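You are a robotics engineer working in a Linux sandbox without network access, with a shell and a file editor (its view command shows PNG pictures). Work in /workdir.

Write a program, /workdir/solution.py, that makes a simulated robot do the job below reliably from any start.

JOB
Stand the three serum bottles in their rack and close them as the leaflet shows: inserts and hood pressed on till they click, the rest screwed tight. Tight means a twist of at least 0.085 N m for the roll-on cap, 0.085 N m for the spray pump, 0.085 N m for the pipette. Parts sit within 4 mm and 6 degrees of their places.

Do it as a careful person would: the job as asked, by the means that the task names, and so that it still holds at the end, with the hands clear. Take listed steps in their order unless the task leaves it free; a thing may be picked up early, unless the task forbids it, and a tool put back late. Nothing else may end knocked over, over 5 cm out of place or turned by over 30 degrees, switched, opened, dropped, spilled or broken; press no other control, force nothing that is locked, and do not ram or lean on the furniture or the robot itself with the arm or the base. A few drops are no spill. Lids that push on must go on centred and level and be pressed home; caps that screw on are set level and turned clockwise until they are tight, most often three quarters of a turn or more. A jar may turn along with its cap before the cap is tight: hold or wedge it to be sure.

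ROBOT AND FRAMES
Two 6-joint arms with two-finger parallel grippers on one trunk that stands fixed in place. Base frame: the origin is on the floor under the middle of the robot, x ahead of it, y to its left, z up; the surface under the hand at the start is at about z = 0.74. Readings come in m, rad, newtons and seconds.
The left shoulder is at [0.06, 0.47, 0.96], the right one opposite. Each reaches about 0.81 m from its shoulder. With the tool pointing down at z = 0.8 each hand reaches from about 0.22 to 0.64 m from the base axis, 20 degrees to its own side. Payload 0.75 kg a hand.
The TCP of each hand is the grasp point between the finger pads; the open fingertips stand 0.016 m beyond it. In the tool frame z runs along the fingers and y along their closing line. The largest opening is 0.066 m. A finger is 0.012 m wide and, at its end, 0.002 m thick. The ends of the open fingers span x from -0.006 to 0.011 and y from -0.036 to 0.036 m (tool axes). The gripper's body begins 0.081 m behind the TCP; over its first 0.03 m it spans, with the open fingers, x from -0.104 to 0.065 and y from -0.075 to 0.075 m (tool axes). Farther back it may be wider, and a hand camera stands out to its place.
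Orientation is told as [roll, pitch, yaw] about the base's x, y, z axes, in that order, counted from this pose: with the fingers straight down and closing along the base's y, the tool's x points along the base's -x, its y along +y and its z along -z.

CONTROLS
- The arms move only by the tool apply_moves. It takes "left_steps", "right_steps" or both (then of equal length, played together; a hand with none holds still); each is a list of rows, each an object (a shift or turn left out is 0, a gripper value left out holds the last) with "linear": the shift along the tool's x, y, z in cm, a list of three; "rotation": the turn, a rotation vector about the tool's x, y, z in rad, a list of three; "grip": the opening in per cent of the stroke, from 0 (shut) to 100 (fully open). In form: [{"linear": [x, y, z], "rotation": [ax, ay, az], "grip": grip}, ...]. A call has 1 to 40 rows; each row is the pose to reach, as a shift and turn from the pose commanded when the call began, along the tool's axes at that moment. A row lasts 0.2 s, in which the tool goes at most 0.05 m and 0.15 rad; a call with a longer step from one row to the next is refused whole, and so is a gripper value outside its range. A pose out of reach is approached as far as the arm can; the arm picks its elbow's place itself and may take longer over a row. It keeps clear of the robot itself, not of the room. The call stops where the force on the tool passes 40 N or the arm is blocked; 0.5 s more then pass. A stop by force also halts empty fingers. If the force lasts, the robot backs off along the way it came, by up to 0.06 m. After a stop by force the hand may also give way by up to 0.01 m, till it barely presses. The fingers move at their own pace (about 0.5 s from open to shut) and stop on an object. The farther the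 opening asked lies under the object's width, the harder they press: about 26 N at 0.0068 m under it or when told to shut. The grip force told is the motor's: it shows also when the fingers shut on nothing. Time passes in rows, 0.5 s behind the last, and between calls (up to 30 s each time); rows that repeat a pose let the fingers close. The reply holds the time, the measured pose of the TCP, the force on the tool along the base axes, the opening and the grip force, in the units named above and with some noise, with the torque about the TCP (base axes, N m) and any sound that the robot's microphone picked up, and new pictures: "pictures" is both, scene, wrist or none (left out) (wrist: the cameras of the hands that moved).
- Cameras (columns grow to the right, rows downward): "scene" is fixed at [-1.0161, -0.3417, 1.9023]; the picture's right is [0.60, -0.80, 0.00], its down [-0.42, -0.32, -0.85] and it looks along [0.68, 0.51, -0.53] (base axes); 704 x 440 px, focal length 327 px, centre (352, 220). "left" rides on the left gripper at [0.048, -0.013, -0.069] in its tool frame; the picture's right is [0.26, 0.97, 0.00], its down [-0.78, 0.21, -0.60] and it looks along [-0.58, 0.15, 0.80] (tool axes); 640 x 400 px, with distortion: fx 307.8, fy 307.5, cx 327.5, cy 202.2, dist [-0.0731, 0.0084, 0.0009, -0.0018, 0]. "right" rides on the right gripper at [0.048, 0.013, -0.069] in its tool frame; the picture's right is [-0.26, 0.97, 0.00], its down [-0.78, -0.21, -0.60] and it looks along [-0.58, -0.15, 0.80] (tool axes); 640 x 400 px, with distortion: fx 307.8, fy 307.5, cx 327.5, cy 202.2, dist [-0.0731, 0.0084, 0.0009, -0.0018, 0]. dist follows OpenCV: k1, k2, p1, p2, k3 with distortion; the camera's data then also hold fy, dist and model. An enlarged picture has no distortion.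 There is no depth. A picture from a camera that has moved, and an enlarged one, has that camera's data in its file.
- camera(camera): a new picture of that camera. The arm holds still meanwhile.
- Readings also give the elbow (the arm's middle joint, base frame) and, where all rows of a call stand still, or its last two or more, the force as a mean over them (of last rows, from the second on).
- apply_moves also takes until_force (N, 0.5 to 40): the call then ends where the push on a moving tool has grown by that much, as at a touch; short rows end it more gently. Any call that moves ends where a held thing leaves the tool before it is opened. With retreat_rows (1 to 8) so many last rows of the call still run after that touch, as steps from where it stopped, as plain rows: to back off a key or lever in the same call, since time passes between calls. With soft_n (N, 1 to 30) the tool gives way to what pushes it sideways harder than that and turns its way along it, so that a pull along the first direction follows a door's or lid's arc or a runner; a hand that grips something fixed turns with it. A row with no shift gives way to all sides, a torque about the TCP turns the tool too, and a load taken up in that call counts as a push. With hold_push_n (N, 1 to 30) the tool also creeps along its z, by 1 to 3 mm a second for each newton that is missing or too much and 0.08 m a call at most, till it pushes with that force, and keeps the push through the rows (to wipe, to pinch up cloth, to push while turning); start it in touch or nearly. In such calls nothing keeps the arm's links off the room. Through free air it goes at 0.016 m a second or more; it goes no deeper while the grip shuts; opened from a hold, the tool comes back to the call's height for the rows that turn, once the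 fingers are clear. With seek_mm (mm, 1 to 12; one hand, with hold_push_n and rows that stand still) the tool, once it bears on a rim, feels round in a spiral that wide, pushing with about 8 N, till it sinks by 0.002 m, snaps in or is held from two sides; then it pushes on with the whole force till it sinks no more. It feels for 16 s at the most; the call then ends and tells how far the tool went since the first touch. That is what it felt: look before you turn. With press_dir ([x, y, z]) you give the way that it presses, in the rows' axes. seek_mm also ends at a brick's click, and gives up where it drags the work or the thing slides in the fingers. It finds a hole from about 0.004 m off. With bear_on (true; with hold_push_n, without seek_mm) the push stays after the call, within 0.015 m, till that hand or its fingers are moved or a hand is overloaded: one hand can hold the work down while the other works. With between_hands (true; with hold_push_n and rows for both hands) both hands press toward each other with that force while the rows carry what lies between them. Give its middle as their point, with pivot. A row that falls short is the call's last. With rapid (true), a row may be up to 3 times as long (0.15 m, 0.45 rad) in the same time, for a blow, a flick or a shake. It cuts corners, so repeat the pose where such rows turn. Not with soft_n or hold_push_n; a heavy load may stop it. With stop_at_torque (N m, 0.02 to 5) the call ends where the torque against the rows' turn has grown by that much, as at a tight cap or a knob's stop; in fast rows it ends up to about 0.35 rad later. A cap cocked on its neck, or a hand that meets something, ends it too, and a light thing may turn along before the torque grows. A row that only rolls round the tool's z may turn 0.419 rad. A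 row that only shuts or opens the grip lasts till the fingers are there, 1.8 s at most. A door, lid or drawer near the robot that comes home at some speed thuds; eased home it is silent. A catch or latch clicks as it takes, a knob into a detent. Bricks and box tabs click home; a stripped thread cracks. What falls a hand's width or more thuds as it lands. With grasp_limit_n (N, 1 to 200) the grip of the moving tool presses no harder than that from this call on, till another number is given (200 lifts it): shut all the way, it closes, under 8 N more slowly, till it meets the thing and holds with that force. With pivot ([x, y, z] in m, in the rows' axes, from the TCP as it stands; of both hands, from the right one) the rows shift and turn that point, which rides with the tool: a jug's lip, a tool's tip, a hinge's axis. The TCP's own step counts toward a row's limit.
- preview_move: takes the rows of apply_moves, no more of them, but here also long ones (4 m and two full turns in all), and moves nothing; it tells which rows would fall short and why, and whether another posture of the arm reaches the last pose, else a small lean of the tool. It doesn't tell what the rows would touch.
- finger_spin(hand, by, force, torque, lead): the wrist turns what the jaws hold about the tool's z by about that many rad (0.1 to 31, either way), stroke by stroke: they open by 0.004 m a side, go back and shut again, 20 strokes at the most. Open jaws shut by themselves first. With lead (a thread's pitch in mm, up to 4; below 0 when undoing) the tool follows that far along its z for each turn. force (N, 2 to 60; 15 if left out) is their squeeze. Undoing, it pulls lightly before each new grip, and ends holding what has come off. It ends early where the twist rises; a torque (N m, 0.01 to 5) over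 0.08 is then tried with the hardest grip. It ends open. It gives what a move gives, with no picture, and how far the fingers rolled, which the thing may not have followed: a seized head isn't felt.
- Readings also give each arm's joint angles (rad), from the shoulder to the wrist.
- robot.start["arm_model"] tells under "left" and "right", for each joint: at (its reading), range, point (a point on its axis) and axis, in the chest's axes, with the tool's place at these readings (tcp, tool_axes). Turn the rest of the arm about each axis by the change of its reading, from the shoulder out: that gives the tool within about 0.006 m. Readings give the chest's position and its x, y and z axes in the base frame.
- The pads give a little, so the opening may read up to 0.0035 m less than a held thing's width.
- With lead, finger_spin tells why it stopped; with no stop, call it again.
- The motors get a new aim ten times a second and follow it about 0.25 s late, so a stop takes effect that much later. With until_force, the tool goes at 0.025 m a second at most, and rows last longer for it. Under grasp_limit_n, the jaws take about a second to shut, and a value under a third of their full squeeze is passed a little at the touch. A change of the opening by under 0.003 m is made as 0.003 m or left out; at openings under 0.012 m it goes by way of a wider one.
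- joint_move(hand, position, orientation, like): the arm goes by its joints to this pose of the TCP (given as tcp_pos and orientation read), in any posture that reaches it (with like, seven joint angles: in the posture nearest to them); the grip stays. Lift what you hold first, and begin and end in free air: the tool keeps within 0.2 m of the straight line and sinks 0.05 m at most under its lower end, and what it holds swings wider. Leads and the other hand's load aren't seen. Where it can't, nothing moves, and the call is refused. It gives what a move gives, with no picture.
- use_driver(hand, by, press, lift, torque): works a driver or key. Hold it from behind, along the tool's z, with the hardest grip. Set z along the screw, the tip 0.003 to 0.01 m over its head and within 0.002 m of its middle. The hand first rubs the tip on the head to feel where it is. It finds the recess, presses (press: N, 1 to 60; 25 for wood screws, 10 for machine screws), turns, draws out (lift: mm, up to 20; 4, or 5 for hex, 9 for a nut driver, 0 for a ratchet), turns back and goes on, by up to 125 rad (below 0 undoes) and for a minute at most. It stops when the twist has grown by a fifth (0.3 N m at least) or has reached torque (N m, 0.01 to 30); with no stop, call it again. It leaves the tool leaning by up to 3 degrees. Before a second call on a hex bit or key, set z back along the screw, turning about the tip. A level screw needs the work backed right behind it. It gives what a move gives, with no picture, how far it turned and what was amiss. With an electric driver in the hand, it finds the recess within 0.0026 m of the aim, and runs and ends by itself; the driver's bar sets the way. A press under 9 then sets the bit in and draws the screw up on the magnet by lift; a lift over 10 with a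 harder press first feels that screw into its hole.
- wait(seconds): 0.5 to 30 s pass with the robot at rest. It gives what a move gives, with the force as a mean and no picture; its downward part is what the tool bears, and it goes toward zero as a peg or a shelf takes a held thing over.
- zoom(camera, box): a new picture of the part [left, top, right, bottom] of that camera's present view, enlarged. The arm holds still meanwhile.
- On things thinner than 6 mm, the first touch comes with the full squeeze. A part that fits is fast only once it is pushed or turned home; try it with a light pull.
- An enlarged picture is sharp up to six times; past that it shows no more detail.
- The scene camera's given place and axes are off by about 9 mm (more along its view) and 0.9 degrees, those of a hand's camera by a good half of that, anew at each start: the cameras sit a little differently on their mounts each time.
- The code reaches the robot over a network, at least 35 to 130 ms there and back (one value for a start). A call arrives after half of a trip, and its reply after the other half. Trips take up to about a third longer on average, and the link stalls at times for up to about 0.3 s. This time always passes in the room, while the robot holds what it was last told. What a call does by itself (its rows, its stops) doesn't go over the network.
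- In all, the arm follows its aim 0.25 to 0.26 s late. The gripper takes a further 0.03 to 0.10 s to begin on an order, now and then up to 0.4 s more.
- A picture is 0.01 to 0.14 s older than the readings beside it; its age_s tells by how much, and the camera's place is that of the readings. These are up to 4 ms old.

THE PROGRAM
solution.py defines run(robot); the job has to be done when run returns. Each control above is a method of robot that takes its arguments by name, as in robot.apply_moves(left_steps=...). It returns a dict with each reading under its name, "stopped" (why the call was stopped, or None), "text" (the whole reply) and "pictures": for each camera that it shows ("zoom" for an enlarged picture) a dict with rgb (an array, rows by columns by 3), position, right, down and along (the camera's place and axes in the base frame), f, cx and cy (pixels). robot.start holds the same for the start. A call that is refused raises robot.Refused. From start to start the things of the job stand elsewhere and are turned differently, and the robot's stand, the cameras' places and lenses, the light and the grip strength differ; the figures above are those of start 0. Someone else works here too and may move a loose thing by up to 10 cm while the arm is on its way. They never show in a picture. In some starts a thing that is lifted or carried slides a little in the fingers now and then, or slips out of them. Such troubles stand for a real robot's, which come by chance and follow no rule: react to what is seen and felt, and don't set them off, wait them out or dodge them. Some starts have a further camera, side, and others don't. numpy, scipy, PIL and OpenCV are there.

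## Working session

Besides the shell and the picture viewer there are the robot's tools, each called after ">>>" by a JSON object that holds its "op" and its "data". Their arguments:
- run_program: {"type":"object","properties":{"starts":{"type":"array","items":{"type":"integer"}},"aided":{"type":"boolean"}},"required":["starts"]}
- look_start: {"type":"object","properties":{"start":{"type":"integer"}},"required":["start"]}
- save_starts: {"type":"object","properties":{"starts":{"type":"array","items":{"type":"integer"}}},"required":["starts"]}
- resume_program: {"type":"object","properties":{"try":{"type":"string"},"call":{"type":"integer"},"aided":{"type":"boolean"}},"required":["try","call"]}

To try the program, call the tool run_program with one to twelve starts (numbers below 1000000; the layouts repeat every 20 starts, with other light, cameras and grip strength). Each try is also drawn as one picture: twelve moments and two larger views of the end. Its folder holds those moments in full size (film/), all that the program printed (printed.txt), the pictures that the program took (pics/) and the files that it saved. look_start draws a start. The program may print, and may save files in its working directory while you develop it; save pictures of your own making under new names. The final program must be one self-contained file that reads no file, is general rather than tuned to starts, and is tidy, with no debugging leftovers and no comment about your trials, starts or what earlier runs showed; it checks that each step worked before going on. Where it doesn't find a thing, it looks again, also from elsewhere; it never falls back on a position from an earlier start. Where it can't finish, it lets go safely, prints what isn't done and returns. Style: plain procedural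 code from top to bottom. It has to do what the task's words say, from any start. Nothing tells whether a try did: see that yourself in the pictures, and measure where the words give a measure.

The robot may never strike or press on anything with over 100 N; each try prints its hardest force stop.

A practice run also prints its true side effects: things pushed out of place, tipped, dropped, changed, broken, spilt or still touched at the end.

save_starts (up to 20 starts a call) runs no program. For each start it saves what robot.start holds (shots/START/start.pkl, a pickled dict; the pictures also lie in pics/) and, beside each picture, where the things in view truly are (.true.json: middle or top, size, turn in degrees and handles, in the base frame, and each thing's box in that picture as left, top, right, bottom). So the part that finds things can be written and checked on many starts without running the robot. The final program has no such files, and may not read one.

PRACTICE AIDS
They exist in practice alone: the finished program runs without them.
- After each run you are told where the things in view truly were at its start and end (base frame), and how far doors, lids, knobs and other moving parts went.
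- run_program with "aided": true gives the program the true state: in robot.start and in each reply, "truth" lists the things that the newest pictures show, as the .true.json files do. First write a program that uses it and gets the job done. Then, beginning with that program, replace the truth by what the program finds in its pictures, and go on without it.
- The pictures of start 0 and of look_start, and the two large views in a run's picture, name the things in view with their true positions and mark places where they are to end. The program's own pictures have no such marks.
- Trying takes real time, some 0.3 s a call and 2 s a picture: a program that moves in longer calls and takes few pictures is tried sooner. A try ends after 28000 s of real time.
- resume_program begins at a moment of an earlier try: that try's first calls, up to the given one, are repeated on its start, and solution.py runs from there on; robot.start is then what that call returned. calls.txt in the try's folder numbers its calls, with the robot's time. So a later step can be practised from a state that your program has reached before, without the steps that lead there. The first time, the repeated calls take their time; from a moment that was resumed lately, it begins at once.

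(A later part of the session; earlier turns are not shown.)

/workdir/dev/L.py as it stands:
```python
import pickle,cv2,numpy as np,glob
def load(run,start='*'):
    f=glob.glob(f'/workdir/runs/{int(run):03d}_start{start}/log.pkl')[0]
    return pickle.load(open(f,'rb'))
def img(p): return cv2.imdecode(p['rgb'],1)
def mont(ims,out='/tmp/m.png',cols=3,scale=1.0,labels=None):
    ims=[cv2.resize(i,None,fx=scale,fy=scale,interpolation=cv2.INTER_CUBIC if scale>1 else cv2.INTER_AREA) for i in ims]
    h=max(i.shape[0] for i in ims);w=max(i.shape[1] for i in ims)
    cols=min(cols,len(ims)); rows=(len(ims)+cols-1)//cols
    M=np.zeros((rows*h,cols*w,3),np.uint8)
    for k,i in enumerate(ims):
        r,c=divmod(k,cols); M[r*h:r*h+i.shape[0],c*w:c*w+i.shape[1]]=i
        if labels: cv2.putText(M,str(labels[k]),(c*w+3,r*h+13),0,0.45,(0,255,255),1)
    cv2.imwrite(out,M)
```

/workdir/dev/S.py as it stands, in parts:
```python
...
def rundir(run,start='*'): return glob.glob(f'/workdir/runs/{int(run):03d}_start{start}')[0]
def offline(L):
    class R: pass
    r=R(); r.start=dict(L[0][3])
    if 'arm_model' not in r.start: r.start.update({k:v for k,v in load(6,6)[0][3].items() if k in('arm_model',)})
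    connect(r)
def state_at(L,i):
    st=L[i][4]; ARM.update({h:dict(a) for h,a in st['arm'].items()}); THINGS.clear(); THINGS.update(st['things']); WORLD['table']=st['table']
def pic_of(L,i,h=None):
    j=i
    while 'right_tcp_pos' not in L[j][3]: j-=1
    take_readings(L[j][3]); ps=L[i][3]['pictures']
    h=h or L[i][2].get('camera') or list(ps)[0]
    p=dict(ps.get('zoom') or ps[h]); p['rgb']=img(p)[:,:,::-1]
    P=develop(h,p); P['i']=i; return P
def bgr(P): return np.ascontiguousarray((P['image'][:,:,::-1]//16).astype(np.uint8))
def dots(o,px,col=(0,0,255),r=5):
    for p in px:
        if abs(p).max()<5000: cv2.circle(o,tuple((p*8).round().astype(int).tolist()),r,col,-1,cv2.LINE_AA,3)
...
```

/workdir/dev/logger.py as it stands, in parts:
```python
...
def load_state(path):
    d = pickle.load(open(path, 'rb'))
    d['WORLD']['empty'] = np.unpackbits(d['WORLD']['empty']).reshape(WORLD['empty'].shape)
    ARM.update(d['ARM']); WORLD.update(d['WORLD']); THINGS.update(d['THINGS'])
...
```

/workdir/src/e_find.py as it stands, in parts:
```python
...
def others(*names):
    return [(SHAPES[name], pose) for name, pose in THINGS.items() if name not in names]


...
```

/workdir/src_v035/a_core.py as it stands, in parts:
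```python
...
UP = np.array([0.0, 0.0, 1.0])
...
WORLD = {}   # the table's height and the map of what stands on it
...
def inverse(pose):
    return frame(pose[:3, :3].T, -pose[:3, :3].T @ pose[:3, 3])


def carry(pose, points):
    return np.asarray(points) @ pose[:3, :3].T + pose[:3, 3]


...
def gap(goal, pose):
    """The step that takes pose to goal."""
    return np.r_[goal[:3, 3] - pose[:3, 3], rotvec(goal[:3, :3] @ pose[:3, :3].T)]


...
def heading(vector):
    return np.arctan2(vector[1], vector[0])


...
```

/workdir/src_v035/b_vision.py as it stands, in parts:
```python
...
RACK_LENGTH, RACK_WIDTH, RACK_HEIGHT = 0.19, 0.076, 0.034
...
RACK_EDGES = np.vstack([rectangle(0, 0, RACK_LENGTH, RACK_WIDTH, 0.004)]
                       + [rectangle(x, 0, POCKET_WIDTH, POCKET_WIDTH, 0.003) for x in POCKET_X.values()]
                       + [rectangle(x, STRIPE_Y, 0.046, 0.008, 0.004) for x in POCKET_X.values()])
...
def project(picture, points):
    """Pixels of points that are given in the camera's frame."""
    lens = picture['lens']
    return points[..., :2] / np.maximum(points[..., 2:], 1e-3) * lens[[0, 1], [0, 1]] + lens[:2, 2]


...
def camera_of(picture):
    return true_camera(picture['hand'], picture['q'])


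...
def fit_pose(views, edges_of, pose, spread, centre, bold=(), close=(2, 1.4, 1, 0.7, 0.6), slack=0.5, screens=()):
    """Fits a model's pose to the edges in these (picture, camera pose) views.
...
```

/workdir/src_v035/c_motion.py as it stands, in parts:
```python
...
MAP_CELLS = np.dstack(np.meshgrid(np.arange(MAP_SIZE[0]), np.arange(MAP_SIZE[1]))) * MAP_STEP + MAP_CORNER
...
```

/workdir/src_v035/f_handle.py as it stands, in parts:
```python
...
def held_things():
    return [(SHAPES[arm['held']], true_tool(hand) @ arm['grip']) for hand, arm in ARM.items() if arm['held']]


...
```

```bash
cd /workdir; cat dev/S.py dev/logger.py dev/xp.py dev/full.py; cat dev/k6.py; ls runs | tail -30; ls runs/035_start76 | head -40; du -sh runs; df -h . | tail -1
```

```text
import glob,pickle
for _f in sorted(glob.glob('/workdir/src/[a-y]_*.py')): exec(compile(open(_f).read(),_f,'exec'))
exec(open('/workdir/dev/logger.py').read())
from L import load,img,mont
np.set_printoptions(precision=2,suppress=True,linewidth=200)
NAMES={'bottle rack':'rack','lemon serum bottle':'lemon','rose serum bottle':'rose','turmeric serum bottle':'turmeric','roller ball':'roller','roll-on cap':'cap','spray pump':'pump','pump hood':'hood','neck wiper':'wiper','pipette':'pipette'}
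def rundir(run,start='*'): return glob.glob(f'/workdir/runs/{int(run):03d}_start{start}')[0]
def offline(L):
    class R: pass
    r=R(); r.start=dict(L[0][3])
    if 'arm_model' not in r.start: r.start.update({k:v for k,v in load(6,6)[0][3].items() if k in('arm_model',)})
    connect(r)
def state_at(L,i):
    st=L[i][4]; ARM.update({h:dict(a) for h,a in st['arm'].items()}); THINGS.clear(); THINGS.update(st['things']); WORLD['table']=st['table']
def pic_of(L,i,h=None):
    j=i
    while 'right_tcp_pos' not in L[j][3]: j-=1
    take_readings(L[j][3]); ps=L[i][3]['pictures']
    h=h or L[i][2].get('camera') or list(ps)[0]
    p=dict(ps.get('zoom') or ps[h]); p['rgb']=img(p)[:,:,::-1]
    P=develop(h,p); P['i']=i; return P
def bgr(P): return np.ascontiguousarray((P['image'][:,:,::-1]//16).astype(np.uint8))
def dots(o,px,col=(0,0,255),r=5):
    for p in px:
        if abs(p).max()<5000: cv2.circle(o,tuple((p*8).round().astype(int).tolist()),r,col,-1,cv2.LINE_AA,3)
PAL=np.array([(0,120,0),(230,230,230),(0,0,0),(0,230,255),(200,120,255),(20,70,140),(255,80,0),(128,128,0),(80,80,80)],np.uint8)
def showmap(h):
    v=cv2.applyColorMap(np.clip(h/0.15*255,0,255).astype(np.uint8),cv2.COLORMAP_JET); v[h==0]=0
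    return np.ascontiguousarray(v[80:420,60:270].transpose(1,0,2)[::-1,::-1])
def crop(P,cam,pose,name,half=None,size=260,draw=True):
    sh=SHAPES[name]; C=inverse(cam)@pose; c=carry(C,[0,0,sh['height']/2]); px=project(P,c)
    half=(half or max(0.022,sh['height']*0.7))*P['lens'][0,0]/c[2]; k=size/2/half
    o=cv2.warpAffine(bgr(P),np.array([[k,0,size/2-k*px[0]],[0,k,size/2-k*px[1]]]),(size,size),flags=cv2.INTER_CUBIC)
    if draw: dots(o,(project(P,carry(C,shape_edges(sh,inverse(C)[:3,3])[0]))-px)*k+size/2,r=6)
    return o
def scat(series,w=300,h=230,title='',line=False):
    o=np.full((h,w,3),255,np.uint8); xs=np.concatenate([np.ravel(s[0]) for s in series]); ys=np.concatenate([np.ravel(s[1]) for s in series])
    x0,x1,y0,y1=xs.min(),xs.max()+1e-9,ys.min(),ys.max()+1e-9
    f=lambda x,y:(int(8+(x-x0)/(x1-x0)*(w-16)),int(h-16-(y-y0)/(y1-y0)*(h-36)))
    cv2.line(o,f(0,y0),f(0,y1),(200,200,200)); cv2.line(o,f(x0,0),f(x1,0),(200,200,200))
    for s,c in zip(series,[(200,0,0),(0,0,220),(0,150,0),(0,140,220),(160,0,160),(0,0,0)]*9):
        p=[f(x,y) for x,y in zip(s[0],s[1])]
        for a in p: cv2.circle(o,a,2,c,-1)
        if line: cv2.polylines(o,[np.array(p)],False,c)
    cv2.putText(o,'%s x[%.3g,%.3g] y[%.3g,%.3g]'%(title,x0,x1,y0,y1),(3,12),0,0.38,(0,0,0),1); cv2.rectangle(o,(0,0),(w-1,h-1),(0,0,0))
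    return o
exec(open('/workdir/dev/xp.py').read())
def restore(run,st,name='st'):
    L=load(run,st); offline(L); load_state(rundir(run,st)+'/'+name+'.pkl'); return L
def all_pics(L,upto=None,frm=1):
    return [pic_of(L,i) for i in range(frm,upto or len(L)) if L[i][0]=='apply_moves' and L[i][3]['pictures']]
def truths(L,upto=None):
    T={}
    for l in L[:upto]:
        for t in l[3].get('truth') or []:
            if t['name'] in NAMES: T[NAMES[t['name']]]=t
    return T
import pickle, traceback
LOG = []
def _slim(r):
    rr = {k: v for k, v in r.items() if k != 'pictures'}
    rr['pictures'] = {c: {k: (v if k != 'rgb' else cv2.imencode('.jpg', v[:, :, ::-1], [1, 93, cv2.IMWRITE_JPEG_SAMPLING_FACTOR, cv2.IMWRITE_JPEG_SAMPLING_FACTOR_444])[1]) for k, v in p.items()} for c, p in (r.get('pictures') or {}).items()}
    return rr
def _stack():
    import sys
    f = sys._getframe(2); out = []
    while f and f.f_code.co_name not in ('run', 'persist'): out.append(f.f_code.co_name); f = f.f_back
    return '/'.join(n for n in out[::-1] if n not in ('call', 'play', 'wrapped'))
def _state():
    return dict(things={k: v.copy() for k, v in THINGS.items()}, table=WORLD.get('table'), small={k: __import__('copy').deepcopy(v) for k, v in WORLD.items() if k not in ('heights', 'empty', 'top', 'chance')},
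                arm={h: {k: (v.copy() if hasattr(v, 'copy') else v) for k, v in a.items()} for h, a in ARM.items()})
class Logged:
    def __init__(s, robot):
        s.robot, s.start, s.Refused = robot, robot.start, robot.Refused
        LOG.append(('start', None, {}, _slim(robot.start), None))
    def __getattr__(s, name):
        def wrapped(**kw):
            st = _state(); r = getattr(s.robot, name)(**kw)
            LOG.append((name, _stack(), kw, _slim(r), st)); return r
        return wrapped
def save_state(name):
    w = {k: v for k, v in WORLD.items() if k not in ('sights', 'pictures')}
    w['empty'] = np.packbits(w['empty'])
    pickle.dump(dict(ARM=ARM, WORLD=w, THINGS=THINGS, calls=len(LOG) - 1), open(name + '.pkl', 'wb'))
def load_state(path):
    d = pickle.load(open(path, 'rb'))
    d['WORLD']['empty'] = np.unpackbits(d['WORLD']['empty']).reshape(WORLD['empty'].shape)
    ARM.update(d['ARM']); WORLD.update(d['WORLD']); THINGS.update(d['THINGS'])
def logged(main):
    def run(robot):
        np.set_printoptions(precision=2, suppress=True, linewidth=200)
        try: main(Logged(robot))
        except Exception: print(traceback.format_exc()[-1500:])
        finally: pickle.dump(LOG, open('log.pkl', 'wb')); open('notes.txt', 'w').write('\n'.join(NOTES) + '\n')
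    return run
TN={'rack':'bottle rack','lemon':'lemon serum','rose':'rose serum','turmeric':'turmeric serum','roller':'roller ball','cap':'roll-on cap','pump':'spray pump','hood':'pump hood','wiper':'neck wiper','pipette':'pipette'}
NOTES=[]
def truth(name,fresh=None):
    if fresh and 'truth' in LINK['reply']: call('camera',camera=fresh)
    for t in LINK['reply'].get('truth') or []:
        if t['name'].startswith(TN[name]) and 'block' not in t['name']: return '%s@%s y%d t%d'%(name[:3],str((np.array(t['centre'])*1000).round().astype(int).tolist()).replace(' ',''),t['yaw'],t['tilt'])
    return ''
def _f(a):
    if isinstance(a,float): return '%.1f'%a if abs(a)>=3 else '%.2f'%a
    if isinstance(a,np.ndarray): return str((a[:3,3]*1000 if a.shape==(4,4) else a).round(1).tolist()).replace(' ','')
    return str(a)
def note(*a):
    NOTES.append(' '.join(['#%d'%(len(LOG)-1)]+[_f(x) for x in a]))
    if LINK.get('loud'): print(NOTES[-1])
def resume(robot,path):
    robot.start.setdefault('arm_model',pickle.load(open('/workdir/shots/3/start.pkl','rb'))['arm_model'])
    connect(robot); load_state(path); take_readings(robot.start)
def extra(r): return ' '.join(l[:400] for l in r['text'].splitlines() if not l.startswith(('left_','right_','chest','t:','left joints','right joints')))
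def say(tag,h='right',*names):
    r=LINK['reply']; note(tag,'z',true_tool(h)[2,3]*1000,'F',ARM[h]['force'],'T',np.array(r[h+'_torque'])*100,'w',ARM[h]['width']*1000,'lag',((ARM[h]['command']-ARM[h]['q']-ARM[h]['sag'])*1000).round(),*[truth(n) for n in names],extra(r))
def resume_at(robot,path,log,i):
    resume(robot,path); st=pickle.load(open(log,'rb'))[i+1][4]
    ARM.update({h:dict(a) for h,a in st['arm'].items()}); THINGS.clear(); THINGS.update(st['things']); WORLD.update(st.get('small',{})); take_readings(robot.start)
_do_step = do_step
def do_step(name):
    note('STEP', name); save_state('st_' + name + '_%d' % (len(LOG) - 1)); _do_step(name)
run = logged(run)
# inspect regression: best share for the true way round vs. the other
from S import *
import sys,time
rows=[]
for run,st in [map(int,a.split(':')) for a in sys.argv[1:]]:
    L=load(run,st); offline(L)
    N=[l.split() for l in open(rundir(run,st)+'/notes.txt') if l.startswith('#')]
    seen=set()
    for w in N:
        if w[1]!='inspect' or float(w[3])<0.45: continue
        i=int(w[0][1:]); name=w[2]; state_at(L,i); T=truths(L,i+1).get(name)
        if T is None or name not in THINGS: continue
        key=(name,tuple(np.round(T['centre'],2)),w[3][:3])
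        if key in seen or (name in BOTTLES and T['tilt']<20 and len(seen)>1): continue
        seen.add(key)
        zs=[j for j in range(i-12,i+1) if L[j][0]=='zoom' and 'inspect' in L[j][1]][-3:]
        near=[pic_of(L,j) for j in zs]; p0=THINGS[name]; t=time.time()
        fits=[fit_resting(name,o,near) for o in [p0,reversed_pose(name,p0)]+poses_around(name,p0)]
        b=max(fits,key=lambda f:f[1]); o=max([f[1] for f in fits if f[0][:3,2]@b[0][:3,2]<0],default=0)
        err=np.linalg.norm((carry(b[0],UP*SHAPES[name]['height']/2)-T['centre'])[:2])*1000
        flip=b[0][:3,2]@p0[:3,2]<0
        rows.append((name,T['tilt']>45,b[1]-o))
        if flip or b[1]-o<0.12 or b[1]-float(w[3])>0.06: print(run,st,i,name,'tilt',T['tilt'],'was',w[3],'now %.2f other %.2f err %.0f'%(b[1],o,err),'FLIP'*bool(flip),'%.1fs'%(time.time()-t))
for k in sorted({r[:2] for r in rows}): print(k,np.round(np.percentile([r[2] for r in rows if r[:2]==k],[0,50]),2),end='; ')
033_start57
033_start58
033_start59
033_start60
033_start61
033_start63
033_start64
033_start67
033_start73
033_start74
034_start57
034_start58
034_start62
034_start65
034_start66
034_start68
034_start69
034_start70
034_start71
034_start72
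035_start75
035_start76
035_start77
035_start78
035_start79
035_start80
035_start81
035_start82
035_start87
035_start94
calls.txt
film
film.png
log.pkl
notes.txt
pics
printed.txt
solution.py
st_cap_481.pkl
st_lemon_214.pkl
st_pump_1090.pkl
st_pump_1193.pkl
st_pump_1297.pkl
st_pump_1404.pkl
st_pump_669.pkl
st_pump_779.pkl
st_pump_883.pkl
st_pump_985.pkl
st_roller_351.pkl
st_rose_138.pkl
st_turmeric_261.pkl
st_wiper_416.pkl
8.5G	runs
/dev/vda        252G  9.9G   72G  13% /
```

```bash
cd /workdir/dev; cat > m1.py <<'EOF'
from S import *
import os
for d in sorted(glob.glob('/workdir/runs/03[345]_start*')):
    f=sorted(glob.glob(d+'/st_rose*.pkl'))
    if not f: continue
    s=pickle.load(open(f[0],'rb')); top=s['WORLD']['top']
    ys=MAP_CELLS[top>0]
    st=int(d.split('start')[1])
    T=s['THINGS']
    print(st%20,os.path.basename(d),'x %.3f %.3f y %.3f %.3f'%(ys[:,0].min(),ys[:,0].max(),ys[:,1].min(),ys[:,1].max()),'things y min %.3f'%min(p[1,3] for p in T.values()), 'rack',T['rack'][:2,3])
EOF
PYTHONPATH=. python3 m1.py | sort -n; cat ed.py
```

```text
import sys
def sub(f,a,b,n=1):
    p='/workdir/src/'+f; s=open(p).read()
    assert s.count(a)>=1, (f,a[:60])
    assert n==0 or s.count(a)==n, (f,a[:60],s.count(a))
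    open(p,'w').write(s.replace(a,b))
def func(f,name,new):
    import re
    p='/workdir/src/'+f; s=open(p).read()
    m=re.search(r'^def %s\(.*?(?=^\S|\Z)'%name, s, re.S|re.M) if False else None
    i=s.index('\ndef %s('%name)+1; rest=s[i:]; m=re.search(r'\n\n\n(?=\S)',rest); j=i+(m.start()+1 if m else len(rest))
    open(p,'w').write(s[:i]+new.strip('\n')+'\n'+s[j:])Traceback (most recent call last):
  File "/workdir/dev/m1.py", line 1, in <module>
    from S import *
  File "/workdir/dev/S.py", line 2, in <module>
    for _f in sorted(glob.glob('/workdir/src/[a-y]_*.py')): exec(compile(open(_f).read(),_f,'exec'))
                                                            ~~~~^^^^^^^^^^^^^^^^^^^^^^^^^^^^^^^^^^^^
  File "/workdir/src/a_core.py", line 9, in <module>
    import cv2
ModuleNotFoundError: No module named 'cv2'
```

```bash
cd /workdir; ls shots | head -30; python3 - <<'EOF'
import cv2,numpy as np,glob
ims=[]
for s in range(20):
    f=glob.glob(f'/workdir/shots/{s}/pics/*scene.png')
    if not f: print('none',s); continue
    im=cv2.imread(f[0])[60:330,200:560]
    cv2.putText(im,str(s),(5,20),0,0.7,(0,0,255),2); ims.append(im)
while len(ims)%5: ims.append(ims[0]*0)
cv2.imwrite('/workdir/pics/m_scenes.png',np.vstack([np.hstack(ims[i:i+5]) for i in range(0,len(ims),5)]))
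EOF
```

```text
0
1
10
11
12
13
14
15
16
17
18
19
2
3
4
5
6
7
8
9
```

```bash
cd /workdir/dev; echo $PYTHONPATH; python3 m1.py | sort -n
```

```text
0 033_start60 x 0.348 0.987 y -0.630 0.801 things y min -0.443 rack [ 0.59 -0.2 ]
0 035_start80 x 0.348 0.987 y -0.627 0.801 things y min -0.443 rack [ 0.59 -0.2 ]
1 033_start61 x 0.252 0.915 y -0.621 0.801 things y min -0.471 rack [ 0.52 -0.01]
1 035_start81 x 0.252 0.918 y -0.621 0.807 things y min -0.470 rack [ 0.52 -0.01]
2 034_start62 x 0.249 0.909 y -0.615 0.807 things y min -0.412 rack [ 0.45 -0.13]
2 035_start82 x 0.246 0.915 y -0.621 0.804 things y min -0.413 rack [ 0.45 -0.13]
3 033_start63 x 0.258 0.930 y -0.621 0.813 things y min -0.231 rack [ 0.48 -0.21]
4 033_start64 x 0.246 0.915 y -0.624 0.807 things y min -0.495 rack [ 0.43 -0.2 ]
5 034_start65 x 0.249 0.918 y -0.612 0.807 things y min -0.423 rack [ 0.48 -0.1 ]
6 034_start66 x 0.252 0.918 y -0.624 0.810 things y min -0.433 rack [ 0.46 -0.07]
7 033_start67 x 0.345 0.987 y -0.666 0.759 things y min -0.476 rack [ 0.57 -0.23]
7 035_start87 x 0.348 0.987 y -0.663 0.762 things y min -0.492 rack [ 0.57 -0.23]
8 034_start68 x 0.249 0.915 y -0.621 0.819 things y min -0.370 rack [ 0.48 -0.22]
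9 034_start69 x 0.255 0.921 y -0.618 0.807 things y min -0.371 rack [ 0.5  -0.14]
10 034_start70 x 0.249 0.918 y -0.669 0.756 things y min -0.405 rack [ 0.46 -0.25]
11 034_start71 x 0.249 0.924 y -0.726 0.702 things y min -0.375 rack [ 0.48 -0.23]
12 034_start72 x 0.258 0.921 y -0.618 0.804 things y min -0.244 rack [ 0.57 -0.17]
13 033_start73 x 0.246 0.921 y -0.630 0.801 things y min -0.408 rack [ 0.47 -0.18]
14 033_start74 x 0.357 0.987 y -0.621 0.801 things y min -0.394 rack [ 0.63 -0.15]
14 035_start94 x 0.357 0.987 y -0.621 0.807 things y min -0.273 rack [ 0.63 -0.15]
15 035_start75 x 0.255 0.924 y -0.627 0.804 things y min -0.394 rack [ 0.49 -0.13]
16 035_start76 x 0.249 0.924 y -0.618 0.810 things y min -0.487 rack [ 0.47 -0.19]
17 033_start57 x 0.249 0.918 y -0.624 0.798 things y min -0.469 rack [ 0.49 -0.2 ]
17 034_start57 x 0.252 0.915 y -0.627 0.798 things y min -0.469 rack [ 0.49 -0.2 ]
17 035_start77 x 0.252 0.918 y -0.627 0.798 things y min -0.469 rack [ 0.49 -0.2 ]
18 033_start58 x 0.051 0.873 y -0.615 0.810 things y min -0.310 rack [0.47 0.06]
18 034_start58 x 0.054 0.876 y -0.615 0.810 things y min -0.310 rack [0.47 0.06]
18 035_start78 x 0.090 0.873 y -0.618 0.807 things y min -0.310 rack [0.47 0.06]
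19 033_start59 x 0.252 0.927 y -0.669 0.756 things y min -0.497 rack [ 0.47 -0.22]
19 035_start79 x 0.255 0.927 y -0.669 0.759 things y min -0.463 rack [ 0.47 -0.22]
```

View /workdir/pics/m_scenes.png

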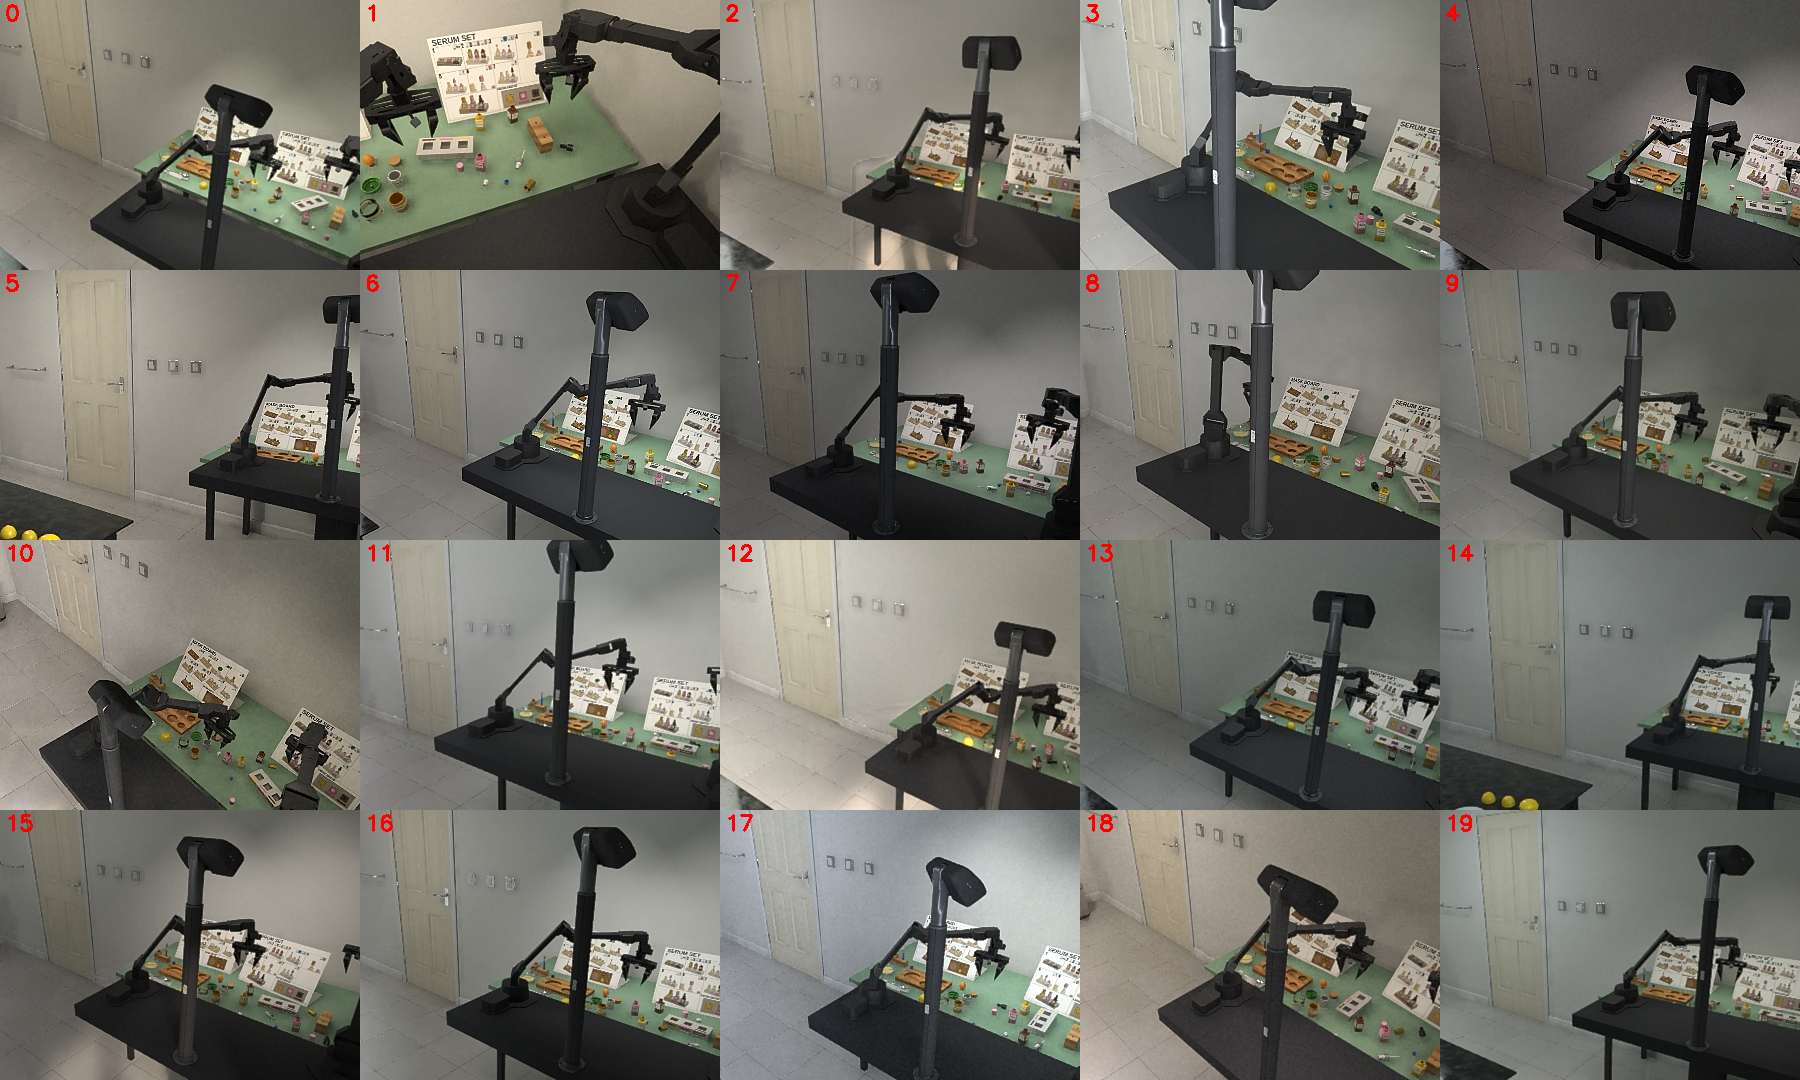

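```bash
cd /workdir/dev; cat n.sh; grep -n "STEP\|TROUBLE" ../runs/035_start81/notes.txt | head -30; awk -F'[# ]' '$2>=640 && $2<=900' ../runs/035_start81/notes.txt | grep -v " held \|stroke " | cut -c1-150 | head -70
```

```text
#!/bin/bash
# n.sh RUN START [from] [to]  -> notes without rack/stack lines
f=$(printf '/workdir/runs/%03d_start%s/notes.txt' $1 $2)
awk -v a=${3:-0} -v b=${4:-99999} '{n=substr($1,2)+0; if(n>=a&&n<=b) print}' $f | grep -Ev "${SKIP:- (rack|stack|approach) }" | cut -c1-170
1:#137 STEP rose
16:#190 STEP lemon
49:#312 STEP turmeric
74:#407 STEP roller
96:#471 STEP wiper
118:#533 STEP cap
163:#745 STEP pump
168:#758 TROUBLE the pump is no longer where it was 
169:#761 STEP pump
253:#1043 TROUBLE the pump does not sit in its place 
254:#1046 STEP pump
266:#1094 TROUBLE the rack was not found 
268:#1108 STEP pump
281:#1150 TROUBLE the rack was not found 
283:#1161 STEP pump
353:#1517 STEP hood
379:#1597 STEP pipette
#741 rack 0.68 [-1.4,0.7,-1.2,-13.2] 0.70 False
#742 seat cap 0.99 1.00 [-0.2,-1.7,1.4] 0.32 cap@[500,-69,827] y-80 t0
#744 rack 0.70 [-1.7,-0.9,-0.2,-10.1] 0.70 False
#745 seat cap 0.97 1.00 [-0.1,0.1,0.1] 0.40 cap@[500,-69,827] y-80 t0
#745 STEP pump
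#754 inspect pump 0.86 0.96 [418.4,-269.5,751.5]
#754 direct pump 2.93 right -50.0
#754 relay pump 2.87 right [332.4,-177.0,751.3]
#758 approach pump 0.00 [418.4,-269.5,751.5]
#758 TROUBLE the pump is no longer where it was 
#761 STEP pump
#770 inspect pump 0.01 0.01 [371.9,-231.7,751.5]
#789 inspect pump 0.86 0.95 [472.4,-239.8,751.3]
#789 direct pump 3.0 right -60.0
#789 relay pump 2.62 right [375.3,-212.6,751.3]
#793 approach pump 0.77 [472.9,-239.0,750.6]
#795 approach pump 0.82 [472.7,-238.9,750.2]
#821 inspect pump 0.83 0.92 [376.5,-213.4,751.6]
#821 direct pump 2.40 left 50.0
#826 approach pump 0.89 [377.9,-214.7,751.9]
#828 approach pump 0.88 [378.0,-214.6,752.1]
#838 rack 0.57 [-1.6,-0.4,-0.1,-5.7] 0.80 True
#839 stack 0.34 [2.1,0.3,0.0]
#842 rack 0.60 [-0.3,-0.3,0.3,-2.2] 0.75 True
#843 stack 0.39 [1.0,-0.1,0.0]
#848 left pump 60.0 [-0.3,0.0] 60.0 pum@[516,-18,867] y-148 t0 ros@[518,-12,788] y73 t0
#851 rack 0.66 [-0.1,-0.4,0.2,-2.4] 0.78 True
#852 stack 0.38 [0.7,-0.1,-0.0]
#873 left pump 60.0 [-0.2,-0.3] 20.2 pum@[517,-16,827] y-148 t0 ros@[518,-13,788] y73 t0
#876 rack 0.59 [-0.4,-1.0,0.1,-3.7] 0.69 True
#877 stack 0.45 [1.2,-0.1,-0.0]
#887 left pump 14.5 [-0.3,0.0] 14.9 pum@[517,-16,821] y-147 t0 ros@[518,-13,788] y73 t1
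#890 rack 0.59 [0.1,0.3,0.1,-3.8] 0.69 True
#891 stack 0.65 [1.2,0.1,-0.0]
#898 left pump 14.5 [-0.2,-0.3] 14.9 pum@[519,-16,821] y-147 t0 ros@[518,-13,788] y73 t0
```

```bash
cd /workdir/dev; awk -F'[# ]' '$2>=900 && $2<=1330' ../runs/035_start81/notes.txt | grep -v " held \|stroke " | cut -c1-150 | head -90; grep -n "rack" ../runs/035_start81/printed.txt | head; cat > m2.py <<'EOF'
from S import *
L=load(35,81)
last=None
for i,l in enumerate(L):
    for t in l[3].get('truth') or []:
        if t['name']=='bottle rack':
            k=(tuple(np.round(t['centre'],4)),t['yaw'])
            if k!=last: print(i,l[1],k, L[i][4] and 'rack' in L[i][4]['small'] and L[i][4]['small']['rack'][:3,3]); last=k
EOF
python3 m2.py
```

```text
#901 rack 0.60 [0.3,0.3,0.2,-4.5] 0.67 True
#902 stack 0.64 [1.6,-0.2,0.0]
#910 left pump 14.5 [-1.1,0.0] 14.6 pum@[518,-16,821] y-148 t0 ros@[518,-13,788] y73 t0
#913 rack 0.58 [-0.0,-0.2,0.2,-3.3] 0.66 True
#914 stack 0.57 [1.4,-0.2,-0.0]
#923 left pump 14.5 [-0.6,-1.0] 15.1 pum@[518,-17,822] y-147 t0 ros@[518,-13,788] y73 t2
#926 rack 0.60 [-0.0,-0.2,-0.0,-3.1] 0.69 True
#927 stack 0.58 [1.5,-0.2,0.0]
#934 left pump 14.5 [-0.6,1.0] 14.7 pum@[518,-16,821] y-148 t0 ros@[518,-13,788] y73 t1
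#937 rack 0.58 [-0.1,-0.9,0.2,-3.9] 0.59 True
#938 stack 0.47 [1.3,-0.4,0.0]
#945 left pump 14.5 [1.1,-0.0] 15.1 pum@[518,-18,822] y-147 t0 ros@[518,-13,788] y73 t2
#948 rack 0.59 [0.4,0.6,0.1,-4.8] 0.69 True
#949 stack 1.00 [1.4,3.0,-0.1]
#958 left pump 14.5 [0.5,-1.0] 14.7 pum@[518,-15,821] y-148 t0 ros@[518,-13,788] y73 t0
#961 rack 0.58 [0.1,0.1,0.2,-4.1] 0.66 True
#962 stack 0.59 [1.3,-0.3,0.0]
#967 left pump 14.5 [0.5,1.0] 14.6 pum@[519,-16,821] y-148 t0 ros@[518,-13,788] y73 t0
#970 rack 0.60 [-0.1,-0.8,0.4,-4.4] 0.59 True
#971 stack 0.46 [1.7,-0.3,-0.0]
#977 left pump 14.5 [-0.3,0.0] 14.7 pum@[517,-16,821] y-147 t0 ros@[518,-13,788] y73 t1
#980 rack 0.58 [0.0,-0.4,0.2,-3.9] 0.65 True
#981 stack 0.64 [1.8,-0.2,0.0]
#987 left pump 14.5 [-0.2,-0.3] 15.2 pum@[519,-17,822] y-148 t0 ros@[518,-13,788] y73 t2
#990 rack 0.59 [-0.1,-0.0,0.2,-3.3] 0.65 True
#991 stack 0.57 [1.5,-0.1,-0.0]
#998 left pump 14.5 [-2.1,0.0] 14.6 pum@[518,-16,821] y-147 t0 ros@[518,-13,788] y73 t0
#1001 rack 0.58 [0.0,0.1,0.3,-4.2] 0.62 True
#1002 stack 0.55 [1.4,-0.2,-0.0]
#1019 left pump 14.5 [-1.1,-1.8] 7.3 pum@[520,-15,814] y-150 t4 ros@[519,-14,789] y73 t4
#1023 rack 0.61 [0.3,0.1,0.0,-4.9] 0.68 True
#1024 seat pump 0.26 0.96 [-1.1,1.2,-1.3] 0.22 pum@[517,-12,813] y-149 t0
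#1026 rack 0.65 [0.2,0.0,0.1,-5.3] 0.70 True
#1027 seat pump 0.25 0.62 [1.2,-0.7,14.7] 1.55 pum@[517,-12,813] y-149 t0
#1029 rack 0.52 [1.3,0.4,-1.3,-4.7] 0.66 True
#1030 seat pump 0.96 0.98 [0.5,3.9,8.6] 0.42 pum@[517,-12,813] y-149 t0
#1032 rack 0.77 [0.0,0.7,-1.5,-2.4] 0.69 True
#1033 seat pump 0.97 1.00 [1.0,3.2,8.5] 0.26 pum@[517,-12,813] y-149 t0
#1036 rack 0.81 [0.5,1.2,-0.4,-4.1] 0.78 False
#1037 seat pump 0.94 1.00 [0.5,3.2,7.3] 0.40 pum@[517,-12,813] y-149 t0
#1043 rack 0.71 [0.8,0.6,-0.6,-3.7] 0.85 True
#1043 TROUBLE the pump does not sit in its place 
#1046 STEP pump
#1059 inspect pump 0.92 0.86 [516.1,-13.6,769.7]
#1059 direct pump 1.35 right -24.0
#1062 approach pump 0.90 [516.3,-13.6,769.6]
#1064 approach pump 0.90 [515.9,-13.5,769.6]
#1076 rack 0.37 [0.6,0.9,-0.2,-4.2] 0.42 True
#1077 stack 0.19 [-1.0,0.9,-0.2]
#1083 rack 0.27 [0.2,-0.2,-0.0,-5.0] 0.37 True
#1083 rack 0.34 [0.2,0.2,0.1,-3.7] 0.44 True
#1083 rack 0.47 [0.0,-0.2,-0.1,-5.7] 0.67 True
#1094 TROUBLE the rack was not found 
#1108 STEP pump
#1117 inspect pump 0.64 0.87 [371.4,-225.8,754.4]
#1117 direct pump 2.62 right -60.0
#1117 relay pump 2.54 right [290.7,-113.9,751.3]
#1120 approach pump 0.49 [372.3,-226.2,754.6]
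#1122 approach pump 0.53 [368.8,-226.2,754.8]
#1132 rack 0.00 [0.0,0.0,0.0,0.0] 0.00 False
#1133 stack 0.00 [0.0,0.0,0.0]
#1139 rack 0.42 [0.2,0.4,-0.3,-4.4] 0.56 True
#1139 rack 0.37 [-0.1,-0.5,0.0,-5.0] 0.42 False
#1139 rack 0.27 [0.0,1.6,-0.4,0.4] 0.38 True
#1150 TROUBLE the rack was not found 
#1161 STEP pump
#1170 inspect pump 0.64 0.83 [284.3,-150.2,754.2]
#1170 direct pump 2.45 right -55.0
#1173 approach pump 0.70 [284.3,-150.5,754.3]
#1175 approach pump 0.66 [283.5,-150.4,754.3]
#1184 rack 0.00 [0.0,0.0,0.0,0.0] 0.00 False
#1185 stack 0.00 [0.0,-0.0,0.0]
#1192 rack 0.39 [-0.3,-0.7,0.1,-6.2] 0.62 True
#1196 rack 0.00 [0.0,0.0,0.0,0.0] 0.00 False
#1197 stack 0.13 [-2.3,0.2,-0.6]
#1200 rack 0.00 [0.0,0.0,0.0,0.0] 0.00 False
#1201 stack 0.25 [2.3,-1.8,0.8]
#1218 left pump 60.0 [-0.3,0.0] 23.8 pum@[518,-13,830] y124 t1 ros@[518,-13,806] y71 t1
#1221 rack 0.00 [0.0,0.0,0.0,0.0] 0.00 False
#1222 stack 0.23 [-1.0,0.8,-0.3]
#1240 left pump 60.0 [-0.2,-0.3] 23.9 pum@[517,-13,830] y123 t1 ros@[517,-12,806] y73 t1
#1243 rack 0.00 [0.0,0.0,0.0,0.0] 0.00 False
#1244 stack 0.26 [-2.0,1.6,-0.6]
#1262 left pump 60.0 [-1.1,0.0] 23.9 pum@[517,-12,830] y124 t1 ros@[517,-12,806] y73 t1
#1265 rack 0.00 [0.0,0.0,0.0,0.0] 0.00 False
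#1266 stack 0.20 [-0.7,-2.1,0.2]
#1287 left pump 60.0 [-0.6,-1.0] 23.5 pum@[518,-14,830] y124 t2 ros@[517,-14,806] y73 t2
#1290 rack 0.00 [0.0,0.0,0.0,0.0] 0.00 False
#1291 stack 0.31 [0.3,-0.6,0.6]
#1310 left pump 60.0 [-0.6,1.0] 27.5 pum@[516,-11,834] y124 t2 ros@[516,-10,810] y73 t2
3:The rack was not found.
4:The rack was not found.
5:All three bottles stand closed in the rack.
0 None ((np.float64(0.52), np.float64(-0.011), np.float64(0.757)), 73.0) None
235 do_step/do_step/set_on/slide/follow ((np.float64(0.519), np.float64(-0.011), np.float64(0.757)), 73.0) [ 0.52 -0.01  0.74]
253 do_step/do_step/set_on/slide/follow ((np.float64(0.518), np.float64(-0.012), np.float64(0.757)), 73.0) [ 0.52 -0.01  0.74]
1016 do_step/do_step/set_on/lower/slide/follow ((np.float64(0.518), np.float64(-0.013), np.float64(0.757)), 73.0) [ 0.51 -0.02  0.74]
```

```bash
cd /workdir/dev; cat > m3.py <<'EOF'
from S import *
L=load(35,81); offline(L); load_state(rundir(35,81)+'/st_pump_761.pkl')
R0=WORLD['rack'].copy(); print('anchor',R0[:3,3]*1000,np.degrees(heading(R0[:3,0])))
ims=[]
for i in range(834,1200):
    if L[i][0]=='apply_moves' and L[i][3]['pictures'] and any(k in L[i][1] for k in('set_on','check_seat','locate_rack')):
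        state_at(L,i); P=pic_of(L,i); A=L[i][4]['small']['rack']
        out=[]
        for spread,bold in ((0.0015,()),(0.01,(14,7,3))):
            p,s=fit_pose([(P,camera_of(P))],rack_edges,R0,[spread,spread,0.0008,0,0,5*spread],UP*RACK_HEIGHT,bold=bold,screens=others('rack')+held_things())
            out.append('%s %.2f'%(gap(p,R0)[[0,1,2,5]]*1000,s))
        if i<860 or i>1010: print(i,P['hand'],L[i][1][-22:],'A',gap(A,R0)[[0,1,5]]*1000,*out)
        if i in(837,838,1029,1032):
            o=bgr(P); dots(o,project(P,carry(inverse(camera_of(P))@R0,RACK_EDGES[:,:3])),r=7); dots(o,project(P,carry(inverse(camera_of(P))@L[i+3][4]['small']['rack'],RACK_EDGES[:,:3])),(255,0,0),r=7); ims.append(o)
cv2.imwrite('/workdir/pics/m3.png',np.hstack(ims[:3]))
EOF
python3 m3.py
```

```text
anchor [518.18 -12.14 738.79] 73.0566264818154
837 left ep/set_on/measure/look A [0. 0. 0.] [-1.52 -0.29  0.08 -4.25] 0.73 [-1.55 -0.41 -0.06 -9.82] 0.77
841 left ep/set_on/measure/look A [-3.46 -6.16 -6.22] [-1.97 -1.22  0.5  -6.95] 0.76 [-2.18 -1.35  0.49 -7.44] 0.75
850 left ep/set_on/measure/look A [-3.46 -6.16 -6.22] [-1.78 -1.23  0.52 -5.83] 0.78 [-1.02  1.59  0.07 -9.22] 0.67
1023 left o_step/check_seat/look A [-3.46 -6.16 -6.22] [ -1.7   -1.9   -0.03 -11.36] 0.65 [ -1.87  -2.1   -0.05 -12.1 ] 0.67
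1026 left o_step/check_seat/look A [-3.46 -6.16 -6.22] [-1.68 -1.65 -0.09 -9.94] 0.68 [ -1.88  -1.84  -0.09 -10.54] 0.68
1029 left o_step/check_seat/look A [-3.46 -6.16 -6.22] [-1.57 -1.25  0.48 -4.43] 0.65 [-1.74 -1.53  0.37 -4.9 ] 0.65
1032 left o_step/check_seat/look A [-3.46 -6.16 -6.22] [-1.54 -0.14 -1.22 -9.72] 0.66 [ -2.21  -2.48  -0.41 -13.3 ] 0.73
1036 left o_step/check_seat/look A [-3.46 -6.16 -6.22] [ -1.34   0.07  -0.16 -10.51] 0.79 [ -1.59  -0.18  -0.14 -10.89] 0.79
1039 left _rack/pictures_of/look A [-3.46 -6.16 -6.22] [-1.25 -1.07 -0.46 -9.02] 0.89 [-1.43 -1.29 -0.42 -9.53] 0.89
1041 left _rack/pictures_of/look A [-3.46 -6.16 -6.22] [ -1.49  -1.7    0.08 -10.8 ] 0.92 [ -1.68  -1.88   0.09 -11.41] 0.92
1043 left _rack/pictures_of/look A [-3.46 -6.16 -6.22] [ -1.68  -1.55   0.42 -12.4 ] 0.63 [-3.82 -4.47 -1.17 -9.55] 0.66
1075 right ep/set_on/measure/look A [-3.46 -6.16 -6.22] [-1.08 -0.87 -0.65 -5.88] 0.41 [ -1.92  -1.98   0.1  -14.26] 0.36
1079 right _rack/pictures_of/look A [-3.46 -6.16 -6.22] [-0.88 -0.04  0.15 -7.12] 0.43 [-1.82 -2.3   0.01 -9.93] 0.54
1081 right _rack/pictures_of/look A [-3.46 -6.16 -6.22] [-0.99  1.18  0.44 -7.28] 0.42 [-0.75  1.94  0.12 -9.69] 0.40
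1083 right _rack/pictures_of/look A [-3.46 -6.16 -6.22] [ -1.95  -1.69  -0.02 -11.46] 0.66 [ -2.25  -1.87   0.02 -12.35] 0.68
1085 right _rack/pictures_of/look A [-3.46 -6.16 -6.22] [-1.55 -2.07 -0.22 -4.12] 0.46 [ -2.42  -2.13   0.15 -10.94] 0.45
1087 right _rack/pictures_of/look A [-3.46 -6.16 -6.22] [-1.94 -1.69  0.34 -4.19] 0.54 [-2.34 -1.84  0.38 -6.53] 0.55
1089 right _rack/pictures_of/look A [-3.46 -6.16 -6.22] [ 0.59  0.15  0.04 -3.43] 0.28 [  7.62   2.61   0.02 -20.96] 0.34
1091 right _rack/pictures_of/look A [-3.46 -6.16 -6.22] [-1.17 -1.87  0.05 -4.5 ] 0.41 [ 10.66  -6.     0.13 -24.64] 0.44
1094 right _rack/pictures_of/look A [-3.46 -6.16 -6.22] [-1.3  -1.8  -0.31  0.04] 0.32 [-1.72 -2.02 -0.13 -3.19] 0.33
1131 right ep/set_on/measure/look A [-3.46 -6.16 -6.22] [0. 0. 0. 0.] 0.00 [0. 0. 0. 0.] 0.00
1135 right _rack/pictures_of/look A [-3.46 -6.16 -6.22] [-0.86  1.29 -0.34 -9.6 ] 0.51 [ -2.17  -2.09  -0.24 -10.84] 0.69
1137 right _rack/pictures_of/look A [-3.46 -6.16 -6.22] [-1.16  0.24  0.1  -8.2 ] 0.53 [-3.68 -7.36  0.04 -9.3 ] 0.45
1139 right _rack/pictures_of/look A [-3.46 -6.16 -6.22] [-2.1  -1.7  -0.08 -4.84] 0.38 [-0.37 -2.95 -0.14 28.92] 0.37
1141 right _rack/pictures_of/look A [-3.46 -6.16 -6.22] [-2.42 -1.6  -0.16 -6.56] 0.40 [-10.47   0.57   0.08 -15.  ] 0.38
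1143 right _rack/pictures_of/look A [-3.46 -6.16 -6.22] [-2.47 -1.92  0.03 -9.26] 0.38 [ -2.73  -2.16  -0.01 -10.78] 0.39
1146 right _rack/pictures_of/look A [-3.46 -6.16 -6.22] [-2.27 -1.81  0.19 -7.09] 0.55 [ -2.83  -1.94   0.25 -11.91] 0.58
1148 right _rack/pictures_of/look A [-3.46 -6.16 -6.22] [-1.49 -1.83  0.1  -2.79] 0.67 [-2.07 -2.02  0.16 -9.34] 0.64
1150 right _rack/pictures_of/look A [-3.46 -6.16 -6.22] [-1.73 -1.75 -0.01 -5.26] 0.55 [ -2.32  -1.81   0.05 -14.28] 0.58
1183 right ep/set_on/measure/look A [-3.46 -6.16 -6.22] [0. 0. 0. 0.] 0.00 [0. 0. 0. 0.] 0.00
1187 right _rack/pictures_of/look A [-3.46 -6.16 -6.22] [ -2.    -1.89   0.15 -12.11] 0.77 [ -2.28  -2.09   0.17 -12.98] 0.77
1189 right _rack/pictures_of/look A [-3.46 -6.16 -6.22] [ -1.41  -1.7   -0.23 -10.29] 0.66 [ -1.73  -1.9   -0.1  -13.1 ] 0.60
1192 right _rack/pictures_of/look A [-3.46 -6.16 -6.22] [-1.95 -1.74 -0.18 -5.27] 0.37 [  4.33  -4.03  -0.06 -10.56] 0.32
1195 right ep/set_on/measure/look A [ -2.29  -2.11 -12.99] [0. 0. 0. 0.] 0.00 [0. 0. 0. 0.] 0.00
1199 right ep/set_on/measure/look A [ -2.29  -2.11 -12.99] [0. 0. 0. 0.] 0.00 [0. 0. 0. 0.] 0.00
```

```bash
cd /workdir/dev; cat > m4.py <<'EOF'
import glob,re,numpy as np,os,sys
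for d in sorted(glob.glob('/workdir/runs/03[35]_start*')):
    step=None; rows={}; re_=[]
    for l in open(d+'/notes.txt'):
        w=l.split()
        if len(w)>2 and w[1]=='STEP': step=w[2]
        if len(w)>4 and w[1]=='rack':
            g=np.array(eval(w[3])); s=float(w[2]); b=float(w[4]); mv=w[5]=='True'
            if s>0.5: rows.setdefault(step,[]).append(np.hypot(g[0],g[1])+abs(g[3])*0.06*0.7)
            if mv and b>max(s+0.2,0.55): re_.append(w[0])
    print(os.path.basename(d)[2:].replace('_start',':'),' '.join('%s %.1f/%.1f'%(k[:3],np.median(v),max(v)) for k,v in rows.items()),re_)
EOF
python3 m4.py
```

```text
3:57 ros 0.1/0.2 []
3:58  []
3:59 ros 0.3/0.9 lem 0.5/0.7 tur 1.0/1.2 rol 0.7/0.9 wip 0.3/0.4 cap 0.6/0.9 pum 0.5/0.7 hoo 0.3/0.6 pip 0.6/0.7 []
3:60 ros 0.3/0.3 lem 0.5/0.7 tur 0.7/0.8 rol 0.3/0.5 wip 0.4/0.6 cap 0.3/0.5 pum 0.3/0.7 hoo 0.4/0.4 pip 0.9/2.7 []
3:61 ros 0.4/0.4 lem 0.2/0.2 tur 0.4/0.5 rol 0.6/0.7 wip 0.4/0.6 cap 0.4/0.8 pum 0.2/0.6 hoo 0.3/1.1 pip 0.2/0.8 []
3:63 ros 0.4/0.6 lem 0.4/0.5 tur 0.5/0.7 rol 0.5/1.5 wip 0.5/0.6 cap 0.7/2.2 pum 0.2/1.1 hoo 0.4/0.8 pip 0.4/0.7 []
3:64 ros 0.4/0.5 lem 0.4/0.5 tur 0.4/0.6 rol 0.7/0.9 wip 0.5/0.5 cap 0.4/1.8 pum 0.5/2.1 hoo 0.4/0.8 pip 1.4/2.2 []
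3:67 ros 0.6/0.7 lem 1.8/2.1 tur 1.0/1.3 rol 0.7/1.2 wip 0.5/1.2 cap 1.8/2.3 pum 0.8/1.7 hoo 0.7/1.0 pip 1.1/2.0 []
3:73 ros 0.2/0.3 lem 0.5/1.1 tur 0.8/1.0 rol 0.9/1.0 wip 0.4/0.8 cap 0.3/0.5 pum 0.7/2.7 hoo 1.5/1.6 pip 2.3/2.5 ['#772']
3:74 ros 0.3/0.4 lem 0.5/0.8 tur 0.8/0.9 rol 0.6/0.6 wip 0.7/1.0 cap 0.4/1.0 pum 0.5/0.9 hoo 0.3/0.6 pip 0.3/0.8 []
5:75 ros 0.3/0.3 lem 1.3/1.5 tur 0.9/1.0 rol 1.1/1.2 wip 0.2/0.3 cap 1.5/1.6 pum 0.5/2.4 hoo 1.3/1.5 pip 0.6/1.2 []
5:76 ros 0.5/0.7 lem 0.2/0.5 tur 1.1/1.1 rol 0.7/1.0 wip 1.2/1.4 cap 0.4/0.7 []
5:77 ros 0.4/0.5 lem 0.7/0.9 tur 0.7/1.0 rol 0.2/0.4 wip 0.3/0.5 cap 0.7/1.9 pum 1.9/3.0 hoo 2.1/2.2 pip 1.7/2.6 []
5:78 ros 0.5/0.7 lem 0.4/0.7 tur 0.6/0.7 rol 1.7/1.8 wip 0.9/1.4 cap 1.2/1.6 pum 0.4/0.6 hoo 0.4/1.7 pip 0.4/0.5 []
5:79 ros 0.3/0.3 lem 0.4/0.5 tur 0.8/0.8 rol 0.7/1.0 wip 0.3/0.9 cap 0.5/0.7 pum 0.5/1.0 hoo 0.3/0.4 pip 0.3/0.7 []
5:80 ros 0.4/0.8 lem 0.3/0.4 tur 1.1/1.2 rol 0.3/0.4 wip 0.5/0.7 cap 0.4/0.7 pum 0.4/0.6 hoo 1.0/1.2 pip 1.6/2.6 []
5:81 ros 0.2/0.8 lem 1.7/2.4 tur 2.4/2.6 rol 2.0/2.4 wip 1.9/2.5 cap 2.4/2.6 pum 0.5/1.9 hoo 0.4/0.7 pip 0.4/0.8 ['#838', '#1083', '#1192']
5:82 ros 0.3/0.4 lem 0.3/0.5 tur 0.3/0.4 rol 0.9/1.5 wip 0.4/0.6 cap 0.2/0.6 pum 0.4/0.5 hoo 0.4/0.5 pip 0.8/1.1 []
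5:87 ros 0.5/0.7 lem 1.6/1.8 []
5:94 ros 0.3/0.4 lem 0.3/0.4 tur 0.3/0.4 rol 0.4/0.6 wip 0.4/0.4 cap 0.4/0.7 pum 0.5/0.9 hoo 0.6/0.9 pip 0.6/0.9 []
```

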